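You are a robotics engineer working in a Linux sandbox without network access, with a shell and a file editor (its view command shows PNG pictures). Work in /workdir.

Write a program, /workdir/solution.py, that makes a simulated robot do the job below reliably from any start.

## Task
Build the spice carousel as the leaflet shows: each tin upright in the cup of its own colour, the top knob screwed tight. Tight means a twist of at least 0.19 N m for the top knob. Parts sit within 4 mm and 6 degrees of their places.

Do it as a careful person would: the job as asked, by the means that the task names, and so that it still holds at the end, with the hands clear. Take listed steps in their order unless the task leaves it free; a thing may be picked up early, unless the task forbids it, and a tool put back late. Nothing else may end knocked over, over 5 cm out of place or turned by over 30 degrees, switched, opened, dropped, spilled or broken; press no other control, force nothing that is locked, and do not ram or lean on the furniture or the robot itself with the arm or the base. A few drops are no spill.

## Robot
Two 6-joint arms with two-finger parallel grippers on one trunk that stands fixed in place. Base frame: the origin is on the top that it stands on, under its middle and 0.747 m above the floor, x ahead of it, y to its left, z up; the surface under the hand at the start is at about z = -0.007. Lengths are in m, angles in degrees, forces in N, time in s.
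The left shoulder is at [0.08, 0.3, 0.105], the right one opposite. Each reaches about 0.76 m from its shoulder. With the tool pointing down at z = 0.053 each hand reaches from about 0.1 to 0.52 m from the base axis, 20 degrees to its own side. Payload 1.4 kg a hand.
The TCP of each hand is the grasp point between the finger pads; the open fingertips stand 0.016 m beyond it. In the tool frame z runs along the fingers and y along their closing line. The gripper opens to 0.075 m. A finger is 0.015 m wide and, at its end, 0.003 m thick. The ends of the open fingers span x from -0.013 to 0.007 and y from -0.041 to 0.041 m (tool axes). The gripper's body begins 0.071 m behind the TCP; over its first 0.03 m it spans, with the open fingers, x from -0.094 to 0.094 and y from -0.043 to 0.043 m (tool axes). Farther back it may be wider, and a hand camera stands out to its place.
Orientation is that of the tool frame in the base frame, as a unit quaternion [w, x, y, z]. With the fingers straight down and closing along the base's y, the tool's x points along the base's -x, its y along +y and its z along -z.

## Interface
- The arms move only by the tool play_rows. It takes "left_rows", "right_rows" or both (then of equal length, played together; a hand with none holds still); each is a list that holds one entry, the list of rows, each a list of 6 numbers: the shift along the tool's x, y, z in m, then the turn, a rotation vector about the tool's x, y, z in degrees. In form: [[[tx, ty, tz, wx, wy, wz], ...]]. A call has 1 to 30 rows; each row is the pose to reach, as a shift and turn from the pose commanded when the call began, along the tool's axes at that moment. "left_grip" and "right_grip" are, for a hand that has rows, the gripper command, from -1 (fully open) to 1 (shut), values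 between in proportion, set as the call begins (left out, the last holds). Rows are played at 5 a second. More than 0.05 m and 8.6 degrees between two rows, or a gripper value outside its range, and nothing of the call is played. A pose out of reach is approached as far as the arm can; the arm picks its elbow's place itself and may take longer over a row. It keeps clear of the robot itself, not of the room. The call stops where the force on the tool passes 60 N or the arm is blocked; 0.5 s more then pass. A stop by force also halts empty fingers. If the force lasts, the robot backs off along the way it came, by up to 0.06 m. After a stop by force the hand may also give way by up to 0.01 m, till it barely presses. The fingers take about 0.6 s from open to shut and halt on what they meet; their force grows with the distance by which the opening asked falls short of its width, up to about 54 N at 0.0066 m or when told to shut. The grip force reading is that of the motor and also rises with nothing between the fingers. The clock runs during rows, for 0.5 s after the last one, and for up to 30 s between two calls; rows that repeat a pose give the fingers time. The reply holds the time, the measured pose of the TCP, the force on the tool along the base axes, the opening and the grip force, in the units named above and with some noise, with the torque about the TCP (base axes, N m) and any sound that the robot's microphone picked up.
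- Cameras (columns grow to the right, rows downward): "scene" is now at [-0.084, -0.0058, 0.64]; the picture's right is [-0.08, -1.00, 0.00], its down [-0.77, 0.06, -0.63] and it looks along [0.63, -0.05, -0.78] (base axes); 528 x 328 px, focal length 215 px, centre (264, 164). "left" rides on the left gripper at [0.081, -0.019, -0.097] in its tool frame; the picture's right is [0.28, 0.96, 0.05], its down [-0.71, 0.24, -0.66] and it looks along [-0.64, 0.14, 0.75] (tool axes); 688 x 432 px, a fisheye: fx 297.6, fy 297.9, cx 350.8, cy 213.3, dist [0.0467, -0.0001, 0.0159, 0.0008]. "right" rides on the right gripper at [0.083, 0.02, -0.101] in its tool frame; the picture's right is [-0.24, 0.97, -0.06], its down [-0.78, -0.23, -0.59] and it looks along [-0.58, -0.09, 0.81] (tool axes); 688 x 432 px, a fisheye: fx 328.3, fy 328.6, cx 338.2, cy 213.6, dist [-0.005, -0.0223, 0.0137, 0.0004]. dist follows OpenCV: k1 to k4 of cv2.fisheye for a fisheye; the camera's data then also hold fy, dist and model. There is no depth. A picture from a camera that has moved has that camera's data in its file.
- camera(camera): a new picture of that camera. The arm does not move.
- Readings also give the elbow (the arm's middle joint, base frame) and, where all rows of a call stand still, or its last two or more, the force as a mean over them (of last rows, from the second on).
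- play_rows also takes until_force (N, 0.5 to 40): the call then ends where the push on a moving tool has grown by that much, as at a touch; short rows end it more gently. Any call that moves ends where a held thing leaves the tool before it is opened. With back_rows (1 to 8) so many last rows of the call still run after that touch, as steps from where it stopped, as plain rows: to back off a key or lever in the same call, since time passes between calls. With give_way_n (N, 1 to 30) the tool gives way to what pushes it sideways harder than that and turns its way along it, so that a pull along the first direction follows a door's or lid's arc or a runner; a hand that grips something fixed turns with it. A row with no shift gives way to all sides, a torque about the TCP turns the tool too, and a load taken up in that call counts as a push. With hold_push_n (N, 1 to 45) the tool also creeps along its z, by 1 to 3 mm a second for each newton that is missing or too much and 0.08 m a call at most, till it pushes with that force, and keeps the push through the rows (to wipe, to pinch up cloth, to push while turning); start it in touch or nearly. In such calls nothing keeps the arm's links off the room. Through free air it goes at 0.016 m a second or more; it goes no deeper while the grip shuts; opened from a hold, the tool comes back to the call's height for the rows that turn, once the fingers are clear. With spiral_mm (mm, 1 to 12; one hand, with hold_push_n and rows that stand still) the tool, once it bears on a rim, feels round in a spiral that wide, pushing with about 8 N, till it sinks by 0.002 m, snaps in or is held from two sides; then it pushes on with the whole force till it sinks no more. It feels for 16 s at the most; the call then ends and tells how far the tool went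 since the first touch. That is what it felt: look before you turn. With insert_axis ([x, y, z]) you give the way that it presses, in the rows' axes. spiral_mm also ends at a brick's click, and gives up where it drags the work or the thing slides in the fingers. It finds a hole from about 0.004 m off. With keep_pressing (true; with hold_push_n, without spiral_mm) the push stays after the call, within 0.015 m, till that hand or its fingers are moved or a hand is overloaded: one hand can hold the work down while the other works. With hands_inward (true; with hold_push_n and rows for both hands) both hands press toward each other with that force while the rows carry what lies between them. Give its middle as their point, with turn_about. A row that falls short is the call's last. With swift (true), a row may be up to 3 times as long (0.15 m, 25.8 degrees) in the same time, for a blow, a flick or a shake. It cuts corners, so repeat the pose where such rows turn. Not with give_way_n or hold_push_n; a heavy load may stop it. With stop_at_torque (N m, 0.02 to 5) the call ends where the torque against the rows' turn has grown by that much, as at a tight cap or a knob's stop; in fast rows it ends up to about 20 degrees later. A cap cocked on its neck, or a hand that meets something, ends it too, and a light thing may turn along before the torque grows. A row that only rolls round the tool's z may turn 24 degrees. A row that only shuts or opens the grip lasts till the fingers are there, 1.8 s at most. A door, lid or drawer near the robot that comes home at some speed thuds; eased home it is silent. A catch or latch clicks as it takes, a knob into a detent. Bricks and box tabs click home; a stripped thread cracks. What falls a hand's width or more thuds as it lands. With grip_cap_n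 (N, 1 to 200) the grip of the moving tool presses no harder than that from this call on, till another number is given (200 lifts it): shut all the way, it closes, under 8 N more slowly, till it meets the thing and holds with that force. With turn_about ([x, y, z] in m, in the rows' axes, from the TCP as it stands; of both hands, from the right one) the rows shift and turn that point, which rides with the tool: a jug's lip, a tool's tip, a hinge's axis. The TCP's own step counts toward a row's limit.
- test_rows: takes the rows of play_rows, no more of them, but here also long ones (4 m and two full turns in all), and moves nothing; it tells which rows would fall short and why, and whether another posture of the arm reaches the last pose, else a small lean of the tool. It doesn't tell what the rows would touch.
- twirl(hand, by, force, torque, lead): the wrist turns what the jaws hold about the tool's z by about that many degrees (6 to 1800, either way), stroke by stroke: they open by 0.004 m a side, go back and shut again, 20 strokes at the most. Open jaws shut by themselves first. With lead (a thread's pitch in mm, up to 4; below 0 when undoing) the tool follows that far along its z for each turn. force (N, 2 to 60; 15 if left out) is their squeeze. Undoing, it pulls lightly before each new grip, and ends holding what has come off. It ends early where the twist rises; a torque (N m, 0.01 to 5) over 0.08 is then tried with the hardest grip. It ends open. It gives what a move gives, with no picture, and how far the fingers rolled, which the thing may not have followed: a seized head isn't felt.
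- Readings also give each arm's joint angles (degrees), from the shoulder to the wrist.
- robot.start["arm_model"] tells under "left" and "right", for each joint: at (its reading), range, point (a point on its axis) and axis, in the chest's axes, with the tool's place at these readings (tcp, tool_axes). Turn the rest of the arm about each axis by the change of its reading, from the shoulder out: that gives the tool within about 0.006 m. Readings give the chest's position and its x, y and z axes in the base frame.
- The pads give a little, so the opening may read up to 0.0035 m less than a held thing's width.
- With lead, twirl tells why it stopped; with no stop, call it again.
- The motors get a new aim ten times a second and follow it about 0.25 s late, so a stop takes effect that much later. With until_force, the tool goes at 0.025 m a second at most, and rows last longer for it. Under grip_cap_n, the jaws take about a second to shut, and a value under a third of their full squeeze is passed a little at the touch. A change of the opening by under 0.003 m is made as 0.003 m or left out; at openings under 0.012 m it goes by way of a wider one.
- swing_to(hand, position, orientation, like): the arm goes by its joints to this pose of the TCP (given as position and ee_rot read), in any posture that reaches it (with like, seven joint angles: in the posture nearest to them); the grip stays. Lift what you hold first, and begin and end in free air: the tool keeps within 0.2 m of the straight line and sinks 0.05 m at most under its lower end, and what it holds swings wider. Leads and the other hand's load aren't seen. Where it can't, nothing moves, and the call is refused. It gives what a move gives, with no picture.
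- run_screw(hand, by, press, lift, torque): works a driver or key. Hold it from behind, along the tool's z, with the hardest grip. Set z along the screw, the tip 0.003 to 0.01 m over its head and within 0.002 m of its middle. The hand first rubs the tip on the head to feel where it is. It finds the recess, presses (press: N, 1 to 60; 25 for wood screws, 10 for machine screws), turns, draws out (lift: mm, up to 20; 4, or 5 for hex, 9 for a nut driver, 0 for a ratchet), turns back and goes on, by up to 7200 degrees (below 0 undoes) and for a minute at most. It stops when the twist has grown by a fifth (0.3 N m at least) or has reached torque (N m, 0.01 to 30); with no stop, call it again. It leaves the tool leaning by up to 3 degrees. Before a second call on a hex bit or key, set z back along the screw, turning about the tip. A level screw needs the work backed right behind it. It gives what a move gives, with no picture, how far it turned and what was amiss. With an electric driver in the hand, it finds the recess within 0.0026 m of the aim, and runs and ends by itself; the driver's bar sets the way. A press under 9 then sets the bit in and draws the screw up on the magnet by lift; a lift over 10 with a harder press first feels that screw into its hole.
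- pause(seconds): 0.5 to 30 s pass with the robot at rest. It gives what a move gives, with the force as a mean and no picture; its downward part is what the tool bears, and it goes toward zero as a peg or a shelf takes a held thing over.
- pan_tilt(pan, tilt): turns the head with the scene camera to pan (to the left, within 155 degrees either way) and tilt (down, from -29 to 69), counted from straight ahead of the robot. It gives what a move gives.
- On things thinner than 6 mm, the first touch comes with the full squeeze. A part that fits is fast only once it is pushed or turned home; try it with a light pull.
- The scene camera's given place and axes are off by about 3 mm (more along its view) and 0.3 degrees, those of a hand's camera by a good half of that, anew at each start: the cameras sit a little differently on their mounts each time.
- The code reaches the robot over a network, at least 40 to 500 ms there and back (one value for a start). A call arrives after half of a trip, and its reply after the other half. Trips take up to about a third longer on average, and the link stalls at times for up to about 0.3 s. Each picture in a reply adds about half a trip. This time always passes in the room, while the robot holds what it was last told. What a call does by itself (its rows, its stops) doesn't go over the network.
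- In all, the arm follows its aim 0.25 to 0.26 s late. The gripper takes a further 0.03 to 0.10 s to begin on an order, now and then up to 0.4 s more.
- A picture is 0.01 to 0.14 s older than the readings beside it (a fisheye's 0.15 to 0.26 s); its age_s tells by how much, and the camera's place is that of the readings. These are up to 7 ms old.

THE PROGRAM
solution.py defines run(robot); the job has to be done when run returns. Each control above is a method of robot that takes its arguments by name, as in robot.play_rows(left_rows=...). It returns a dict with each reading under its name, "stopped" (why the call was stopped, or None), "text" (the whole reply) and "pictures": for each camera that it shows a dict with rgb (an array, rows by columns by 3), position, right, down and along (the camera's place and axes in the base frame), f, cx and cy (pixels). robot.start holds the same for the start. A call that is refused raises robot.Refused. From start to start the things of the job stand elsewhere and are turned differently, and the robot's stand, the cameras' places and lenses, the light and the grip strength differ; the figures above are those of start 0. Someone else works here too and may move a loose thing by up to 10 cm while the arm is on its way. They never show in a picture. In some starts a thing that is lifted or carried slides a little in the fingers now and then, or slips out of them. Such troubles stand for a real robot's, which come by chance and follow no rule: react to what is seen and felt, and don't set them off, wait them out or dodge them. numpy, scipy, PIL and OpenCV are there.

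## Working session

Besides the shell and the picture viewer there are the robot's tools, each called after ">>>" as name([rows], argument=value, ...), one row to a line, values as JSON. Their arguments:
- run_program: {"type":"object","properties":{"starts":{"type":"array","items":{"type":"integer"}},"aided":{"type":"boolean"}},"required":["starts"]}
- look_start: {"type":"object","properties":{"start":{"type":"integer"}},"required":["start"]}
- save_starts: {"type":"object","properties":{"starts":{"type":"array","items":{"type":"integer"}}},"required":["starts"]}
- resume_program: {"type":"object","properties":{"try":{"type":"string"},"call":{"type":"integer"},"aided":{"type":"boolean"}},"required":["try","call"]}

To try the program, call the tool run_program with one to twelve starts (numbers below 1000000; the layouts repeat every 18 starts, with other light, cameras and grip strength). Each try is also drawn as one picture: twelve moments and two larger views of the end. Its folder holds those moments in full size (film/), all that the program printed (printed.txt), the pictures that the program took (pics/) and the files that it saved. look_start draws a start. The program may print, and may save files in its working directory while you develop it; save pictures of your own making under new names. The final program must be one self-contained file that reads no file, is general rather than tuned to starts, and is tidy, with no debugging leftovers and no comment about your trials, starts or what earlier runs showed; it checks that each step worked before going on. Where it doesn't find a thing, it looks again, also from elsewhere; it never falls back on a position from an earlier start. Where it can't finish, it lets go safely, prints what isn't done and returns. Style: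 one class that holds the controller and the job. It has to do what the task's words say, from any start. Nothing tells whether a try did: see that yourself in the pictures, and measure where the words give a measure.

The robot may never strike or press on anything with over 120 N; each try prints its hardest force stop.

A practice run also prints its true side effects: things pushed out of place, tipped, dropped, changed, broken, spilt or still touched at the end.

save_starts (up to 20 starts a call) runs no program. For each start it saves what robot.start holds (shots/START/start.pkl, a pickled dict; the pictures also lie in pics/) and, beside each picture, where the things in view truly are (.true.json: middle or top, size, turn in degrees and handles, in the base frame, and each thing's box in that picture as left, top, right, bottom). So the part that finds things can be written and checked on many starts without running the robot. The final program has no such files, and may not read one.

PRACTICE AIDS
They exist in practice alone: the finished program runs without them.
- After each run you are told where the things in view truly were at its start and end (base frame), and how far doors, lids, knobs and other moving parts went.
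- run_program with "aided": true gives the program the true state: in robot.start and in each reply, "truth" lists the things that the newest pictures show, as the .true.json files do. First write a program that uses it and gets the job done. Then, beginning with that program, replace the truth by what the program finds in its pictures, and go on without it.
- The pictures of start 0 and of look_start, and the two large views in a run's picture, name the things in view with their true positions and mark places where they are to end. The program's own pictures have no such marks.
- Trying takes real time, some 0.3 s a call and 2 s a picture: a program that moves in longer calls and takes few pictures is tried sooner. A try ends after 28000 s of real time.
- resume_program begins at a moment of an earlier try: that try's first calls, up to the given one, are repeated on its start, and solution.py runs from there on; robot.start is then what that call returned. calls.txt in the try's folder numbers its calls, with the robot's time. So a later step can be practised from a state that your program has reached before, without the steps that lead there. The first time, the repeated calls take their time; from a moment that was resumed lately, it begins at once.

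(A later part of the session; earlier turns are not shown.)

```bash
cd /workdir; wc -l src/*; cat mk.sh; cat src/a_head.py src/a_shapes.py src/b_init.py
```

```text
   224 src/a_head.py
   179 src/a_shapes.py
    56 src/b_init.py
   138 src/c_motion.py
   255 src/d_track.py
   193 src/e_find.py
   158 src/f_plan.py
   381 src/g_hand.py
   208 src/h_job.py
    91 src/x_debug.py
  1883 total
#!/bin/sh
# mk.sh [until-part] [resume-pickle] : debug build
cd /workdir; cat src/[a-x]_*.py > solution.py; printf "UNTIL='%s'\nRESUME='%s'\nSAVE=1\nVERB=${VERB:-0}\nTROUBLES=${TR:-99}\n" "$1" "$2" >> solution.py; python -m py_compile solution.py
"""Builds the spice carousel.

One Kalman filter holds the places of all parts, their common size and the errors of arms and
cameras. Every picture updates it by fitting the parts' outlines. All poses are 4 x 4 matrices in
the robot's base axes with z = 0 on the table. An "aim" is a pose of a hand, given as
(x, y, z, yaw, pitch, bank) of the point between its pads; pitch leans the fingers outward.
"""
import re
from types import SimpleNamespace

import cv2
import numpy as np
from numpy.linalg import inv, norm
from scipy import ndimage
from scipy.linalg import block_diag
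from scipy.optimize import linear_sum_assignment
from scipy.spatial.transform import Rotation

MM = 0.001
DEG = np.pi / 180


def shift(offset):
    offset = np.asarray(offset, float)
    pose = np.tile(np.eye(4), offset.shape[:-1] + (1, 1))
    pose[..., :3, 3] = offset
    return pose


def turn(axis, angle):
    pose = np.tile(np.eye(4), np.shape(angle) + (1, 1))
    i, j = (axis + 1) % 3, (axis + 2) % 3
    pose[..., i, i] = pose[..., j, j] = np.cos(angle)
    pose[..., j, i] = np.sin(angle)
    pose[..., i, j] = -np.sin(angle)
    return pose


def nudge(step):
    """The pose of a shift and a rotation vector."""
    pose = shift(step[..., :3])
    pose[..., :3, :3] = Rotation.from_rotvec(step[..., 3:]).as_matrix()
    return pose


def step_of(pose):
    return np.concatenate([pose[..., :3, 3], Rotation.from_matrix(pose[..., :3, :3]).as_rotvec()], -1)


def moved(pose, points):
    return points @ np.swapaxes(pose[..., :3, :3], -1, -2) + pose[..., None, :3, 3]


def adjoint(pose):
    """Takes a small step in the axes of a pose to the same step in the outer axes."""
    axes = pose[:3, :3]
    return np.block([[axes, np.cross(pose[:3, 3], axes.T).T], [np.zeros((3, 3)), axes]])


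def wrap(angle):
    return (angle + np.pi) % (2 * np.pi) - np.pi


def ring(count):
    angle = np.arange(count) * 2 * np.pi / count
    return np.c_[np.cos(angle), np.sin(angle), np.zeros(count)]


def grid(*axes):
    return np.stack(np.meshgrid(*axes, indexing="ij"), -1).reshape(-1, len(axes))


def rounded(corners):
    """A path through five corners, which it cuts a little."""
    path = np.stack([np.interp(np.arange(-2, 51) / 12, range(5), column) for column in corners.T], 1)
    return ndimage.uniform_filter1d(path, 5, axis=0, mode="nearest")


def spread(across, along, tilt, spin):
    """Standard deviations of a pose, from mm and degrees."""
    return np.array([across * MM, across * MM, along * MM, tilt * DEG, tilt * DEG, spin * DEG])


def raised(aim, height):
    """An aim so much higher. Fingers that lean inward straighten on the way, which the wrist needs."""
    aim = aim + np.multiply.outer(height, [0, 0, 1, 0, 0, 0])
    aim[..., 4] *= np.exp(-4.0 * (aim[..., 4] < 0) * height)
    return aim


# ---------------------------------------------------------------- the robot

SHOULDER = np.array([0.06, 0.3, 0.105])
LINKS = [((0, 0, 0), 2), ((0.02, 0, 0), 1), ((0, 0, 0.264), 1), ((0.245, 0, 0.06), 1),
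         ((0.074, 0, 0), 2), ((0, 0, 0), 0)]
TOOL = turn(1, 90 * DEG) @ shift([0.044, 0, 0.1663])
PAD = shift([0, 0, 0.008])
FULL_OPENING = 0.075
STIFFNESS = np.array([80, 80, 80, 10, 10, 10])  # of the joints, in N m per radian


def chain(angles):
    """Poses of the six joints and of the tool, from the shoulder."""
    poses = [np.eye(4)]
    for k, (offset, axis) in enumerate(LINKS):
        poses.append(poses[-1] @ shift(offset) @ turn(axis, angles[..., k]))
    return poses[1:] + [poses[-1] @ TOOL]


def joint_angles(tool):
    """Inverse of chain; NaN where the pose is out of reach."""
    wrist = tool @ inv(TOOL)
    x, y, z = np.moveaxis(wrist[..., :3, 3], -1, 0)
    swing = np.arctan2(y, x)
    axes = turn(2, -swing) @ wrist
    dip = np.arctan2(-axes[..., 2, 0], axes[..., 0, 0])
    out, up = np.hypot(x, y) - 0.02 - 0.074 * np.cos(dip), z + 0.074 * np.sin(dip)
    span, upper, fore = np.hypot(out, up), 0.264, np.hypot(0.245, 0.06)
    with np.errstate(invalid="ignore"):
        lean = np.arctan2(out, up) - np.arccos((upper ** 2 + span ** 2 - fore ** 2) / (2 * upper * span))
    elbow = np.arctan2(0.06, 0.245) - np.arctan2(up - upper * np.cos(lean), out - upper * np.sin(lean)) - lean
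    return np.stack([swing, lean, elbow, dip - lean - elbow, np.arcsin(np.clip(axes[..., 1, 0], -1, 1)),
                     np.arctan2(-axes[..., 1, 2], axes[..., 1, 1])], -1)


def tool_pose(aim):
    return (shift(aim[..., :3]) @ turn(2, aim[..., 3]) @ turn(0, aim[..., 5])
            @ turn(1, np.pi - aim[..., 4]) @ inv(PAD))


def aim_of(tool):
    closing = tool[:3, 1]
    yaw, bank = np.arctan2(-closing[0], closing[1]), np.arcsin(closing[2])
    ahead = (turn(0, -bank) @ turn(2, -yaw) @ tool)[:3, 2]
    return np.r_[(tool @ PAD)[:3, 3], yaw, np.arctan2(ahead[0], -ahead[2]), bank]


def holding(grip, point, yaw):
    """The aims with these yaws that hold a part upright on a point. A grip is an aim in the part's frame."""
    aims = np.tile(grip, np.shape(yaw) + (1,))
    aims[..., :3], aims[..., 3] = point + turn(2, yaw - grip[3])[..., :3, :3] @ grip[:3], yaw
    return aims


def hand_balls(opening, camera):
    """Balls (x, y, z, radius) that fill fingers, gripper body and camera, in the tool frame."""
    balls = []
    for z in (14.5, 10, 5, -1, -8, -16, -25, -35, -46, -59):
        radius = min(1.5 + 0.16 * (14.5 - z), 12)
        far = np.interp(z, (-55, -40, 16), (-94, -55, -6))
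        for x in np.linspace(far + radius, 7 - radius, 5):
            balls += [(x, side * (opening / 2 / MM + radius), z, radius) for side in (-1, 1)]
    balls += [(x, y, -87, 17) for x in (-78, -56, -34, -12) for y in (-28, 0, 28)]
    balls += [(-88, y, -77, 8) for y in range(-24, 25, 12)]
    balls += [(-44, 0, z, 35) for z in (-120, -150, -180)]
    x, y, z = camera / MM
    balls += [(x * share, y * share, -121, 9) for share in (0, 0.2, 0.4, 0.6, 0.8)]
    return np.array(balls + [(x + 9, y, z - 11, 21)]) * MM


FINGER_BALLS = slice(100)
UPPER_ARM = np.array([(0, 0, z, radius) for z, radius in (
    (0, 47), (60, 42), (90, 36), (120, 36), (160, 36), (200, 36), (264, 56))]) * MM
FOREARM = np.array([(0.04, 0, 0.04, 0.055)] + [(x, 0, 0.06, 0.04) for x in np.linspace(0.08, 0.245, 5)])
WRIST = np.array([(0.005, 0, 0, 0.052), (0.074, 0, 0.01, 0.04), (0.03, 0, 0.05, 0.04), (0.074, 0, 0.07, 0.045)])
MAST = np.array([(-0.27 * z, 0, z, 0.04) for z in np.arange(0, 0.6, 0.04)])
# What the robot keeps its hands off: the mast, and the plates under the shoulders.
BODY = np.vstack([MAST[:10], (0, 0, 0, 0.06)] + [(0.06, y, 0.025, 0.047) for y in (-0.372, -0.228, 0.228, 0.372)])
# Foot of the mast, shoulders and their plates as upright cylinders (x, y, radius, height).
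STAND = [(0, 0, 0.055, 0.1)] + [
    (0.06, side * y, radius, height) for side in (-1, 1)
    for y, radius, height in ((0.23, 0.05, 0.025), (0.3, 0.044, 0.11), (0.37, 0.05, 0.025))]

# ---------------------------------------------------------------- the parts

# Colours of the parts, in a white-balanced picture where the table has the brightness GROUND.
GROUND = 90
COLOURS = {
    "paprika": (178, 63, 47), "turmeric": (226, 189, 51), "oregano": (66, 127, 59), "cinnamon": (118, 79, 47),
    "poppy": (57, 98, 177), "garlic": (229, 227, 225), "cumin": (223, 125, 46), "sumac": (105, 75, 156),
    "pepper": (38, 40, 35), "ginger": (226, 140, 173), "base": (27, 30, 29), "ball race": (133, 134, 128),
    "large turntable": (145, 110, 45), "small turntable": (145, 110, 45), "spacer": (95, 72, 49),
    "collar": (173, 149, 64), "knob": (80, 57, 33)}
# Each turntable's cups, anticlockwise from above, and the radius they stand on.
CUPS = {"large turntable": (("paprika", "turmeric", "oregano", "cinnamon", "poppy", "garlic"), 75),
        "small turntable": (("cumin", "sumac", "pepper", "ginger"), 51)}
DISC, CUP_HEIGHT = 6, 11.7
TINS = CUPS["large turntable"][0] + CUPS["small turntable"][0]


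def cup_places(turntable):
    names, radius = CUPS[turntable]
    return dict(zip(names, ring(len(names)) * radius + [0, 0, DISC]))


def turntable_solids(name, radius, height):
    return [((0, 0), [(radius, 0), (radius, DISC)]), ((0, 0), [(14, DISC), (14, height), (5.3, height)])] + [
        (place[:2], [(25.55, DISC), (25.55, DISC + CUP_HEIGHT)]) for place in cup_places(name).values()]


# Each kind of part as turned solids: (axis, profile of (radius, height)), in mm at the nominal size.
SOLIDS = {
    "base": [((0, 0), [(74.7, 0), (74.7, 12), (68, 13), (30, 17)]), ((0, 0), [(4.9, 18), (4.9, 192.5)]),
             ((0, 0), [(3.6, 192.5), (3.6, 204.5)])],
    "ball race": [((0, 0), [(23.8, 0), (23.8, 11.8), (5.2, 11.8)])],
    "large turntable": turntable_solids("large turntable", 103.8, 36),
    "spacer": [((0, 0), [(14.8, 0), (14.8, 55.6), (5.2, 55.6)])],
    "small turntable": turntable_solids("small turntable", 79.8, 56),
    "collar": [((0, 0), [(11.85, 0), (11.85, 11.7), (5.3, 11.7)])],
    "knob": [((0, 0), [(11.8, 0), (11.8, 18)]),
             ((0, 0), [(10, 11.2), (17.8, 17), (17.8, 28), (15.6, 31.8), (9, 33.3)])],
    "tin": [((0, 0), [(21.7, 0), (21.7, 33.6), (21.7, 54.5)])]}
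TALL = "tin", "spacer", "knob"  # the kinds that can lie on their side
# The parts that go on the post, and how high their feet come to lie (mm).
STACK = {"ball race": 18, "large turntable": 30, "spacer": 66, "small turntable": 122, "collar": 178, "knob": 192.5}
# The leaflet's order. Tins go in by opposite pairs, which keeps their turntable level.
ORDER = ("ball race", "large turntable", "paprika", "cinnamon", "turmeric", "poppy", "oregano", "garlic",
         "spacer", "small turntable", "cumin", "pepper", "sumac", "ginger", "collar", "knob")
# How each kind is held: height of the pads and width there (mm), squeeze (N), pitches to place it with (degrees).
GRIPS = {
    "ball race": (13, 48, 50, (44, 38, 32)), "large turntable": (25, 28, 50, (46, 40, 34)),
    "spacer": (46, 30, 45, (46, 52, 42)), "small turntable": (42, 28, 50, (42, 48, 37)),
    "collar": (12.5, 24, 40, (34, 40, 29)), "knob": (25, 35, 30, (38, 44, 33)),
    "tin": (43, 43.4, 25, (12, 0, 22, 30, 38, 46))}


def edge_model(solids):
    """Points on all rims (place, tangent, normals of both faces) and on all flanks of these solids."""
    rims, flanks = [], []
    for axis, profile in solids:
        profile = np.array(profile, float)
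        faces = np.diff(np.vstack([(0, profile[0, 1]), profile, (0, profile[-1, 1])]), axis=0)
        normals = faces[:, ::-1] * [1, -1] / norm(faces, axis=1)[:, None]
        for k, (radius, z) in enumerate(profile):
            bend = normals[k] @ normals[k + 1]
            for out in ring(int(np.clip(1.7 * radius, 16, 64))):
                rims.append([*(out * radius + [*axis, z]) * MM, -out[1], out[0], 0, not 0.3 < bend < 0.9999,
                             *out[:2] * normals[k, 0], normals[k, 1], *out[:2] * normals[k + 1, 0], normals[k + 1, 1]])
            if k and profile[k - 1, 0] == radius:
                heights = np.linspace(profile[k - 1, 1], z, min(int(faces[k, 1] / 3), 30) + 1)[1:-1]
                flanks += [(*axis, height, side * radius) for height in heights for side in (-1, 1)]
    return np.array(rims), np.array(flanks) * MM


def cylinders(solids, inner):
    """The cylinders (x, y, radius, foot, top) inside or around these solids."""
    result = []
    for axis, profile in solids:
        widest = max(radius for radius, _ in profile)
        heights = [z for radius, z in profile if radius == widest or not inner]
        result.append((*axis, widest, min(heights), max(heights)))
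    return np.array(result) * MM


def shape_of(solids):
    rims, flanks = edge_model(solids)
    hull = cylinders(solids, False)
    shell = np.vstack([ring(int(r / 0.002) + 3) * r + [x, y, z] for x, y, radius, foot, top in hull
                       for r in np.arange(radius, 0, -0.018) for z in (foot, top)])
    return SimpleNamespace(rims=rims, flanks=flanks, core=cylinders(solids, True), hull=hull, shell=shell,
                           radius=hull[:, 2].max(), height=hull[:, 4].max())


SHAPES = {kind: shape_of(solids) for kind, solids in SOLIDS.items()}
ROUND_SHAPES = {kind: shape_of(solids[:2]) for kind, solids in SOLIDS.items()}


def stances(shape, size):
    """The poses in which a part can rest on the origin: upright, upside down, or lying any way round."""
    middle = shift([0, 0, -shape.height * size / 2])
    lying = shift([0, 0, shape.radius * size]) @ turn(2, np.arange(0, 360, 12) * DEG) @ turn(1, 90 * DEG) @ middle
    return [np.eye(4), inv(middle) @ turn(1, np.pi) @ middle, *lying]


def colour_patch(shape, eye, upright):
    """Points of a part that show its colour to an eye: on its top, or else high on its flank."""
    top = shape.core[shape.core[:, 2].argmax(), 4]
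    if upright:
        return ring(12) * 0.68 * shape.radius + [0, 0, top]
    return moved(turn(2, np.arctan2(eye[1], eye[0])), ring(12)[:, ::-1] * 0.12 * top + [shape.radius, 0, 0.82 * top])


def behind(eye, points, solids, slack):
    """Which points these cylinders, grown by the slack, hide from the eye."""
    ray = (points - eye)[:, None]
    start = eye[:2] - solids[:, :2]
    a, b = (ray[..., :2] ** 2).sum(-1) + 1e-12, (ray[..., :2] * start).sum(-1)
    half = np.sqrt(np.maximum(b ** 2 - a * ((start ** 2).sum(-1) - (solids[:, 2] + slack) ** 2), 0))
    ends = [(z - eye[2]) / (ray[..., 2] + 1e-12) for z in (solids[:, 3] - slack, solids[:, 4] + slack)]
    enter = np.maximum(np.maximum((-b - half) / a, np.minimum(*ends)), 0)
    leave = np.minimum(np.minimum((-b + half) / a, np.maximum(*ends)), 1)
    return (enter < leave).any(1)


def outline(shape, eye):
    """Points and tangents of the edges that a part shows to an eye, in the part's own frame."""
    rims, flanks = shape.rims, shape.flanks
    sight = eye - rims[:, :3]
    sight /= norm(sight, axis=1)[:, None]
    lower, upper = (sight * rims[:, 7:10]).sum(1), (sight * rims[:, 10:13]).sum(1)
    rims = rims[(lower * upper < 0) | (rims[:, 6] > 0) & (lower > 0.15) & (upper > 0.15)]
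    sight = eye[:2] - flanks[:, :2]
    radius = abs(flanks[:, 3])
    angle = (np.arctan2(sight[:, 1], sight[:, 0])
             + np.sign(flanks[:, 3]) * np.arccos(np.minimum(radius / norm(sight, axis=1), 1)))
    sides = flanks[:, :3] + radius[:, None] * np.c_[np.cos(angle), np.sin(angle), 0 * angle]
    sides = sides[norm(sight, axis=1) > radius + 0.15 * abs(eye[2])]
    points = np.vstack([rims[:, :3], sides])
    tangents = np.vstack([rims[:, 3:6], np.tile([0, 0, 1], (len(sides), 1))])
    seen = ~behind(eye, points, shape.core, -0.5 * MM)
    return points[seen], tangents[seen]


# ---------------------------------------------------------------- pictures


def camera_pose(picture):
    pose = shift(picture["position"])
    pose[:3, :3] = Rotation.from_matrix(np.c_[picture["right"], picture["down"], picture["along"]]).as_matrix()
    return pose


def pixels(view, points):
    picture = view.picture
    local = (points - view.pose[:3, 3]) @ view.pose[:3, :3]
    if "dist" in picture:
        off = np.hypot(local[..., 0], local[..., 1]) + 1e-12
        angle = np.arctan2(off, local[..., 2])
        scale = angle * np.polyval([*picture["dist"][::-1], 1], np.minimum(angle ** 2, 2)) / off
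    else:
        scale = 1 / np.maximum(local[..., 2], 1e-3)
    focal = picture["f"], picture.get("fy", picture["f"])
    return local[..., :2] * scale[..., None] * focal + (picture["cx"] - 0.5, picture["cy"] - 0.5)


def pixels_and_normals(view, points, tangents):
    at = pixels(view, points)
    along = pixels(view, points + 0.1 * MM * tangents) - at
    return at, along[..., ::-1] * [1, -1] / (norm(along, axis=-1, keepdims=True) + 1e-12)


def sample(image, at):
    """Values of an image at these pixels, zero outside."""
    flat = at.reshape(-1, 2).astype(np.float32)
    rows = np.pad(flat, ((0, 512 - len(flat) % 512), (0, 0))).reshape(-1, 512, 2)
    values = cv2.remap(image, rows, None, cv2.INTER_LINEAR)
    return values.reshape((-1,) + image.shape[2:])[:len(flat)].reshape(at.shape[:-1] + image.shape[2:])


def grain_of(rgb):
    """The direction of the edge at each pixel, as a doubled angle, of length 0 (none) to 1 (clear)."""
    image = cv2.GaussianBlur(np.log(rgb + 30), (0, 0), 0.7)
    dx, dy = cv2.Scharr(image, -1, 1, 0) / 32, cv2.Scharr(image, -1, 0, 1) / 32
    strength = (dx ** 2 + dy ** 2).sum(2)
    floor = 5 * np.median(strength) + 0.015 ** 2
    return np.dstack([(dx ** 2 - dy ** 2).sum(2), 2 * (dx * dy).sum(2)]) / (strength + floor)[..., None]


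def agreement(grain, at, normals):
    """1 where the picture has an edge with this normal, about 0 in clutter or on plain ground."""
    found = sample(grain, at)
    nx, ny = normals[..., 0], normals[..., 1]
    return found[..., 0] * (nx ** 2 - ny ** 2) + found[..., 1] * 2 * nx * ny


def nearest_edges(view, at, normals, reach):
    """How far along each normal the picture's edge lies, and how much it can be trusted."""
    offsets = np.arange(-reach - 1.5, reach + 1.6, 0.5)
    line = at[:, None] + offsets[:, None] * normals[:, None]
    aside = normals[:, None, ::-1] * [1, -1]
    values = sum(sample(view.rgb, line + k * aside) for k in (-1, 0, 1)) / 3
    contrast, offsets = norm(values[:, 4:] - values[:, :-4], axis=2), offsets[3:-3]
    before, middle, after = contrast[:, :-2], contrast[:, 1:-1], contrast[:, 2:]
    peaks = middle * (middle >= before) * (middle > after)
    best = np.arange(len(at)), (np.sqrt(peaks) * np.exp(-(offsets / reach) ** 2)).argmax(1)
    bulge = np.maximum(2 * middle[best] - before[best] - after[best], 1e-6)
    offset = offsets[best[1]] + np.clip(0.25 * (after[best] - before[best]) / bulge, -0.25, 0.25)
    trust = np.maximum(agreement(view.grain, at + offset[:, None] * normals, normals), 0) ** 2
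    return offset, trust * peaks[best] / (peaks[best] + 15)


def tint(rgb, ground):
    """Two coordinates of hue and saturation, and the brightness against the table's."""
    rgb = np.asarray(rgb) + 6.0
    red, green, blue = np.moveaxis(rgb / rgb.sum(-1, keepdims=True), -1, 0)
    return np.stack([red - green, (red + green - 2 * blue) / 3 ** 0.5, np.log(rgb.mean(-1) / (ground + 6))], -1)


def greys(colours):
    """The sum of the colours that are nearly grey, which has the cast of light and camera."""
    hues, cast = tint(colours, GROUND)[:, :2], np.zeros(2)
    for _ in range(5):
        weights = np.exp(-(norm(hues - cast, axis=1) / 0.06) ** 2)
        cast = weights @ hues / (weights.sum() + 1)
    return weights @ colours


def colour_misfit(view, rgb, name):
    """How many standard deviations these colours lie from the colour of a part."""
    wanted = tint(COLOURS[name], GROUND)
    error = (tint(rgb, view.ground.mean()) - wanted) @ turn(2, np.arctan2(wanted[1], wanted[0]))[:3, :3]
    scatter = norm(wanted[:2]) * np.array([0.28, 0.06]) + 0.02 + 2 / np.mean(COLOURS[name])
    return norm(error / [*scatter, 0.3], axis=-1)


class CarouselBuilder:
    SIZE, LIFT = 0, 1  # in the state: the parts' common size; the height of the base frame over the table
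    PLAY = spread(0.5, 0.5, 0.15, 0.2)  # what the model of an arm's errors leaves over
    SLIP = np.array([MM, 0.3 * MM, MM, 0.6 * DEG, 2.5 * DEG, 0.6 * DEG])  # how a part shifts between the pads
    EDGE_NOISE = 0.35  # pixels
    FEWEST = 24  # edge points that a fit needs
    SURPRISE = 45  # chi-square beyond which a fit is not believed
    MATCH = 0.42  # edge agreement from which a part counts as seen
    FOUND = 0.36  # edge agreement, less colour misfit, from which a lost part counts as found
    FLEX = 0.5 * MM  # how far each newton of push bends a hand up beyond its readings
    SLACK = 0.014  # how much wider than a part the jaws open
    HOVER = 0.07  # height over its grip from which a hand comes down on a part
    TIGHT = 0.19  # N m
    PITCHES = GRIPS["tin"][3] + (-10, -20, -30, -38, 54)  # with which a part can be taken at all
    YAWS = np.arange(-180, 180, 10) * DEG
    MAP = np.arange(-0.14, 0.9, 0.01), np.arange(-0.85, 1.0, 0.01)  # cells that cover the reach of the arms

    def __init__(self, robot):
        self.robot = robot
        self.random = np.random.default_rng(0)
        self.setbacks, self.twists = 0, [0]
        self.state, self.cov = np.zeros(0), np.zeros((0, 0))
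        self.add_states([0.045, 0.005])
        self.state[:] = 1, 0.005
        self.head = SimpleNamespace(name="scene", white=np.full(3, 1e3), lens=self.add_states(spread(3, 5, 0.3, 0.3)),
                                    play=self.add_states(self.PLAY))
        self.arms = self.left, self.right = self.new_arm("left", 1), self.new_arm("right", -1)
        self.parts = {name: SimpleNamespace(name=name, kind="tin" if name in TINS else name, pose=None, holder=None,
                                            done=False, sure=False, by_ends=False, tries=0, missed=[], refuted=[],
                                            index=self.add_states(np.zeros(6)))
                      for name in COLOURS}
        self.base = self.parts["base"]
        self.votes = np.zeros([len(axis) for axis in self.MAP])
        self.table, self.front = self.votes == 0, np.full(len(self.MAP[1]), 9.0)
        self.read(robot.start)
        for arm in self.arms:
            arm.mount = inv(arm.shoulder @ chain(arm.angles)[6]) @ camera_pose(robot.start["pictures"][arm.name])
            arm.looked = arm.angles

    def add_states(self, deviations):
        index = slice(len(self.state), len(self.state) + len(deviations))
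        self.state = np.pad(self.state, (0, len(deviations)))
        self.cov = np.pad(self.cov, (0, len(deviations)))
        self.cov[index, index] = np.diag(np.square(deviations))
        return index

    def new_arm(self, name, side):
        errors = [[1, 1, 1.2, 1.5, 1.5, 2.5], [0.3, 0.4, 0.5, 0.7, 0.8, 0.5], [0, 0.05, 0.08, 0.3, 0, 0]]
        return SimpleNamespace(
            name=name, side=side, aligned=False, parked=False, post_seen_at=np.zeros(3), barred=[],
            shoulder=shift(SHOULDER * [1, side, 1]), white=np.full(3, 1e3),
            limits=np.array([[-145, -88, -66, -88, -88, -118], [145, 118, 85, 88, 88, 118]]) * DEG,
            root=self.add_states(spread(3, 3, 0.9, 0)), errors=self.add_states(np.ravel(errors) * DEG),
            lens=self.add_states(spread(1.5, 2, 0.2, 0.2)), play=self.add_states(self.PLAY))
```

```bash
cd /workdir; cat src/c_motion.py src/f_plan.py
```

```text
    # ------------------------------------------------------------ moving

    def read(self, reply):
        self.reply = reply
        for arm in self.arms:
            pose = shift(reply[arm.name + "_position"])
            pose[:3, :3] = Rotation.from_quat(np.roll(reply[arm.name + "_ee_rot"], -1)).as_matrix()
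            arm.angles = joint_angles(inv(arm.shoulder) @ pose)
            arm.opening = reply[arm.name + "_gripper_width"]

    def root(self, arm):
        return shift([0, 0, self.state[self.LIFT]]) @ arm.shoulder @ nudge(self.state[arm.root])

    @staticmethod
    def error_terms(angles):
        """What each joint's error grows with: a constant, its angle, and the weight on it."""
        load = np.zeros_like(angles)
        bend = np.cumsum(angles[..., 1:4], -1)
        load[..., 3] = 1.3 * np.cos(bend[..., 2])
        load[..., 2] = load[..., 3] + 5 * np.cos(bend[..., 1] - 0.24)
        load[..., 1] = load[..., 2] + 8.5 * np.sin(bend[..., 0])
        return np.stack([np.ones_like(angles), angles, load], -2)

    def joint_errors(self, arm, angles):
        return (self.error_terms(angles) * self.state[arm.errors].reshape(3, 6)).sum(-2)

    def links(self, arm, angles):
        """True poses of joints and tool at these readings."""
        root = self.root(arm)
        poses = [root @ pose for pose in chain(angles + self.joint_errors(arm, angles))]
        return poses[:6] + [poses[6] @ nudge(self.state[arm.play])]

    def tool(self, arm):
        return self.links(arm, arm.angles)[6]

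    def readings_for(self, arm, aim):
        true = joint_angles(inv(self.root(arm)) @ tool_pose(aim) @ inv(nudge(self.state[arm.play])))
        return true - self.joint_errors(arm, true - self.joint_errors(arm, true))

    @staticmethod
    def leeway(arm, angles):
        """How far the joints are from their limits."""
        return np.nan_to_num(np.minimum(angles - arm.limits[0], arm.limits[1] - angles).min(-1), nan=-1)

    def take_over(self, arm):
        """Commands the pose that the arm is in, so that later rows count from a known pose."""
        arm.sent, arm.trim, arm.push = arm.angles, np.zeros(6), 0
        arm.aim = aim_of(self.tool(arm))
        self.read(self.robot.swing_to(hand=arm.name, position=list(self.reply[arm.name + "_position"]),
                                      orientation=list(self.reply[arm.name + "_ee_rot"])))

    def play(self, arm, path, **options):
        """Plays joint readings as rows. Tells whether they ran to their end."""
        rows = step_of(inv(chain(arm.sent)[6]) @ chain(path)[6])
        rows[:, 3:] /= DEG
        self.read(self.robot.play_rows(**{arm.name + "_rows": [rows.tolist()]}, **options))
        arm.sent, why = path[-1], self.reply["stopped"]
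        short = re.search(r"approached as far.*?row (\d+)", self.reply["text"])
        if short:
            arm.barred.append(path[min(int(short[1]), len(path)) - 1])
            why = why or "a pose was out of reach"
        if why:
            self.take_over(arm)
            if "torque" not in why:
                raise RuntimeError(why)
        return not why

    def commands_for(self, arm, aims, push):
        """The commands that bring the soft joints to these aims while the pads bear down with a force."""
        path = self.readings_for(arm, aims)
        heights = (chain(path[:, None] + 1e-4 * np.eye(7, 6))[6] @ PAD)[..., 2, 3]
        levers = (heights[:, :6] - heights[:, 6:]) / 1e-4
        return np.clip(path + arm.trim - push * levers / STIFFNESS, *arm.limits)

    def follow(self, arm, aims, pace=1.0, **options):
        """Moves along closely spaced aims, starting and stopping softly."""
        if self.leeway(arm, self.readings_for(arm, aims)).min() < -DEG:
            raise RuntimeError("a pose is out of reach")
        path = np.vstack([arm.sent, self.commands_for(arm, aims, arm.push)])
        poses = chain(path)[6]
        steps = step_of(inv(poses[:-1]) @ poses[1:])
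        rows = np.maximum(norm(steps[:, :3], axis=1) / 0.03, norm(steps[:, 3:], axis=1) / (6.2 * DEG)) / pace
        rows = np.r_[0, np.cumsum(rows + 1e-6)]
        calls = int(np.ceil(rows[-1] / 27))
        time = np.linspace(0, 1, int(np.ceil(rows[-1] / calls + 0.7)) + 1)[1:]
        eased = np.r_[np.interp(time, (0, 0.1, 0.2, 0.8, 0.9, 1), (0, 0.03, 0.12, 0.88, 0.97, 1)), 1]
        arm.aim = aims[-1]
        for call in range(calls):
            at = (call + eased) * rows[-1] / calls
            if not self.play(arm, np.stack([np.interp(at, rows, joint) for joint in path.T], 1), **options):
                return False
        return True

    def slide(self, arm, aim, pace=0.5, **options):
        """Moves in a straight line."""
        way = aim - arm.aim
        way[3] = wrap(way[3])
        return self.follow(arm, arm.aim + np.linspace(0, 1, 25)[1:, None] * way, pace, **options)

    def lag(self, arm):
        """Where the pads are, from where they should be."""
        return (self.tool(arm) @ PAD)[:3, 3] - arm.aim[:3]

    def creep(self, arm, aim, heights, within):
        """Comes down over an aim by steps, and trims the command for what the soft joints fall short."""
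        for step in range(len(heights) + 6):
            if step >= len(heights) and norm(self.lag(arm) * [1, 1, 0.6]) < within:
                return
            arm.trim = np.clip(arm.trim + 0.7 * (self.readings_for(arm, arm.aim) - arm.angles), -3 * DEG, 3 * DEG)
            self.slide(arm, raised(aim, heights[min(step, len(heights) - 1)]), 0.3)

    def set_jaws(self, arm, opening, force=200):
        grip = float(np.clip(1 - 2 * opening / FULL_OPENING, -1, 1))
        self.play(arm, arm.sent[None], grip_cap_n=force, **{arm.name + "_grip": grip})

    @staticmethod
    def polar_aim(arm, bearing, reach, height, yaw, pitch):
        """An aim as seen from the shoulder; angles in degrees, counted toward the arm's own side."""
        bearing, yaw = arm.side * bearing * DEG, arm.side * yaw * DEG
        x, y = arm.shoulder[:2, 3] + reach * np.array([np.cos(bearing), np.sin(bearing)])
        return np.array([x, y, height, bearing + yaw, pitch * DEG, 0])

    @staticmethod
    def to_polar(arm, aim):
        x, y = np.moveaxis(aim[..., :2] - arm.shoulder[:2, 3], -1, 0)
        polar = aim.copy()
        polar[..., 0], polar[..., 1] = np.arctan2(y, x), np.hypot(x, y)
        polar[..., 3] = wrap(aim[..., 3] - polar[..., 0])
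        return polar

    @staticmethod
    def from_polar(arm, polar):
        aim = polar.copy()
        aim[..., 0] = arm.shoulder[0, 3] + polar[..., 1] * np.cos(polar[..., 0])
        aim[..., 1] = arm.shoulder[1, 3] + polar[..., 1] * np.sin(polar[..., 0])
        aim[..., 3] += polar[..., 0]
        return aim

    # ------------------------------------------------------------ planning

    def obstacles(self, without=None):
        """Upright cylinders (x, y, radius, foot, top) around the stand and the parts that are not held."""
        solids = [(x, y, radius, 0, top) for x, y, radius, top in STAND]
        for part in self.load_of(None):
            pose = self.scaled(part)
            for x, y, radius, foot, top in SHAPES[part.kind].hull if part is not without else ():
                ends = moved(pose, np.array([(x, y, foot), (x, y, top)]))
                lean = radius * norm(pose[:2, 2])
                solids.append((*ends.mean(0)[:2], np.hypot(radius * self.size, norm(ends[0, :2] - ends[1, :2]) / 2),
                               ends[:, 2].min() - lean, ends[:, 2].max() + lean))
        return np.array(solids)

    def gap_to_leaflet(self, balls):
        """How far these balls are from the leaflet, which leans back, or from the table's far edge."""
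        front = np.interp(balls[..., 1], self.MAP[1], ndimage.minimum_filter1d(self.front, 9))
        return (front + 0.45 * balls[..., 2] - balls[..., 0]) * 0.9 - balls[..., 3]

    def own_room(self, arm, commands, opening, load=()):
        """For each command, the gap between the hand and the robot itself, or to what the robot has refused."""
        upper, _, _, hand = self.arm_balls(arm, [arm.shoulder @ pose for pose in chain(commands)], opening, load)
        gaps = [0.1 * norm((commands - barred)[:, 1:], axis=1) - 0.006 for barred in arm.barred]
        for others in (upper, BODY[None]):
            apart = norm(hand[:, :, None, :3] - others[:, None, :, :3], axis=-1)
            gaps.append((apart - hand[..., 3:] - others[:, None, :, 3]).min((1, 2)) + 0.002)
        return np.nan_to_num(np.min(gaps, 0), nan=-1)

    def room(self, arm, aims, opening, solids, load=()):
        """For each aim, the least gap between the arm with its load and all else, and the joints' leeway."""
        angles = self.readings_for(arm, aims)
        leeway, gaps = self.leeway(arm, angles), np.full(len(aims), -1.0)
        reached = leeway > 0
        if not reached.any():
            return gaps, leeway
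        upper, fore, wrist, hand = self.arm_balls(arm, self.links(arm, angles[reached]), opening, load)
        balls = np.concatenate([hand, wrist, fore, upper[:, 3:]], 1)
        out = np.hypot(balls[..., :1] - solids[:, 0], balls[..., 1:2] - solids[:, 1]) - solids[:, 2]
        up = np.maximum(balls[..., 2:3] - solids[:, 4], solids[:, 3] - balls[..., 2:3])
        gap = np.where((out > 0) & (up > 0), np.hypot(out, up), np.maximum(out, up)) - balls[..., 3:]
        straddled = norm(aims[reached, None, :2] - solids[:, :2], axis=-1) < 0.01
        gap[:, FINGER_BALLS] += straddled[:, None]
        floor = balls[..., 2] - balls[..., 3]
        floor[:, FINGER_BALLS] += 0.015
        gap = np.min([gap.min(2), floor + 0.003, self.gap_to_leaflet(balls)], 0).min(1)
        gaps[reached] = np.minimum(gap, self.own_room(arm, angles[reached], opening, load))
        return gaps, leeway

    def ease(self, arm, aims, heights, opening, solids):
        """How well a hand can go up and down over each aim: 1 is with ease, 0 not at all."""
        gaps, leeway = self.room(arm, raised(aims, np.array(heights)[:, None]).reshape(-1, 6), opening, solids)
        ease = np.minimum(np.minimum(gaps / 0.016, leeway / (12 * DEG)), 1).reshape(len(heights), -1).min(0)
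        _, reach, _, yaw, pitch, _ = self.to_polar(arm, aims).T
        aside = (reach < 0.25) & (pitch > 25 * DEG)  # there the camera has more room beside the shoulder
        strain = np.interp(reach, (0.18, 0.26, 0.4, 0.8), (0.12, 0, 0, 0.32))
        return ease * (1 - 0.05 * (abs(yaw) - aside) ** 2 - strain)

    def heading(self, part):
        """Where the top of a lying part points."""
        return np.arctan2(*self.frame_of(part)[1::-1, 2])

    def best_aim(self, arm, part, grips, point, heights, solids=None):
        """The aim with which a hand best holds a part on a point, and its ease. All grips must suit its yaw.

        A lying part is taken by its ends or its flanks, and best so that the same grip can stand it up.
        """
        yaws, favour = self.YAWS + self.whim(), self.whim(len(self.YAWS))
        if self.lying(part):
            yaws = self.heading(part) + np.array([0, np.pi]) + part.by_ends * np.pi / 2
            favour = abs(grips[0][4] + np.array([90, -90]) * DEG) < 56 * DEG
        aims = [holding(grip, point, yaws) for grip in grips]
        solids = self.obstacles(part) if solids is None else solids
        ease = np.min([self.ease(arm, each, heights, self.width_of(part) + self.SLACK, solids) for each in aims], 0)
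        ease += favour * (ease > self.enough)
        return aims[0][ease.argmax()], ease.max()

    @property
    def enough(self):
        """The ease from which an aim is used. After setbacks, narrower places are tried."""
        return 0.3 / (1 + 0.5 * self.setbacks)

    def whim(self, count=None):
        """Chance that enters a choice after setbacks, so that what has failed is not just repeated."""
        return self.random.uniform(0, 0.15 * np.clip(self.setbacks - 1, 0, 4), count)

    def route(self, arm, aim):
        """Closely spaced aims that lead a hand to this one, clear of everything. A load is carried low."""
        solids, load = self.obstacles(), self.load_of(arm)
        ends = np.array([arm.aim, aim])
        end_gaps, end_leeway = self.room(arm, ends, arm.opening, solids, load)
        least = min(3 * DEG, end_leeway.min() - 0.3 * DEG)
        heights = (0.08, 0.13, 0.16, 0.2, 0.24, 0.28) if load else (0.28, 0.25, 0.22, 0.18, 0.14)
        for attempt in range(700):
            corners = np.linspace(*self.to_polar(arm, ends), 3)[[0, 0, 1, 2, 2]]
            vias = corners[1:4]
            vias[:, 2] = max(*vias[:, 2], heights[attempt % len(heights)])
            scatter = min(attempt // len(heights) / 25, 1) * np.array([0.2, 0.06, 0.02, 0.5, 0.25, 0])
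            vias += self.random.normal(size=(3, 6)) * scatter
            yaw = np.interp(vias[:, 2], (0.14, 0.21, 0.3), (110, 55, 35)) * DEG
            vias[:, 3] = np.clip(vias[:, 3], -yaw, yaw)
            vias[:, 1] = np.clip(vias[:, 1], 0.15, max(0.52, *corners[::4, 1]))
            pitch = np.interp(vias[:, 2], (0.1, 0.14, 0.21, 0.33), (-50, 0, 22, 50)) * DEG
            vias[:, 4] = np.maximum(vias[:, 4], pitch + 2.5 * np.clip(vias[:, 1] - 0.4, 0, 0.12))
            path = self.from_polar(arm, rounded(corners))
            if self.leeway(arm, self.readings_for(arm, path)).min() < least:
                angles = self.readings_for(arm, self.from_polar(arm, corners))
                if attempt < 100 or self.leeway(arm, angles).min() < max(least, -2 * DEG):
                    continue
                path = np.array([aim_of(tool) for tool in self.links(arm, rounded(angles))[6]])
            away = norm(path[:, None, :3] - ends[:, :3], axis=-1)
            wanted = np.minimum((np.maximum(end_gaps, -0.03) + 0.2 * away - 0.002).min(1), 0.022 - attempt * 1.5e-5)
            if (self.room(arm, path, arm.opening, solids, load)[0] > wanted).all():
                return path[1:]
        raise RuntimeError("there is no free way for the %s hand" % arm.name)

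    def travel(self, arm, aim):
        """Brings a hand to an aim with the other one parked, and looks round before it comes down."""
        self.park(self.right if arm is self.left else self.left)
        path = self.route(arm, aim)
        arm.parked, arm.trim = False, np.zeros(6)
        self.follow(arm, path[:38], 0.8 if self.load_of(arm) else 1)
        self.check_hold(arm)
        if not self.glance():
            raise RuntimeError("something has been moved")
        self.follow(arm, path[38:], 0.8)

    def park(self, arm):
        if not arm.parked:
            arm.trim = np.zeros(6)
            self.follow(arm, self.route(arm, self.polar_aim(arm, 128, 0.47, 0.24, 0, 45)))
            arm.parked = True

    def viewpoint(self, arm, point, distance, side):
        """An aim from which a hand's camera sees a point over the fingers, as near this side as can be, or None."""
        bearing = np.arctan2(*(point - arm.shoulder[:3, 3])[1::-1])
        yaw, pitch, share = grid(np.arange(-90, 91, 15), np.arange(-20, 61, 10), (1, 0.85, 0.7, 0.55)).T
        aims = np.c_[np.zeros((len(yaw), 3)), bearing + yaw * DEG, pitch * DEG, 0 * yaw]
        sight = np.outer(share * distance, [0, -0.28, 1])
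        aims[:, :3] = point - moved(tool_pose(aims) @ arm.mount, sight[:, None])[:, 0]
        gaps, leeway = self.room(arm, aims, FULL_OPENING, self.obstacles())
        free = (gaps > 0.035) & (leeway > 6 * DEG)
        return aims[free][(abs(yaw - side) - 70 * share + 0.1 * abs(pitch - 30))[free].argmin()] if free.any() else None

    def free_spots(self, part):
        """Places on the table where a part can be set down, the best first."""
        spots = grid(*[axis[::2] for axis in self.MAP], [0])
        spots = spots[self.on_table(spots, 7) & (spots[:, 0] > 0.1)]
        radius = SHAPES[part.kind].radius * self.size
        solids = np.vstack([self.obstacles(part), self.carousel()])
        gap = (norm(spots[:, None, :2] - solids[:, :2], axis=-1) - solids[:, 2]).min(1)
        gap = np.minimum(gap, self.gap_to_leaflet(np.insert(spots, 3, 0, axis=1))) - radius
        worth = np.minimum(gap, 0.06) - 0.03 * norm(spots - self.place_of(part), axis=1)
        return spots[np.argsort(-worth)][gap[np.argsort(-worth)] > 0.018]

    def carousel(self):
        """The cylinder that the large turntable fills with its tins."""
        return np.r_[self.place_of(self.base)[:2], self.size * np.array([SHAPES["large turntable"].radius, 0, 0.093])]
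```

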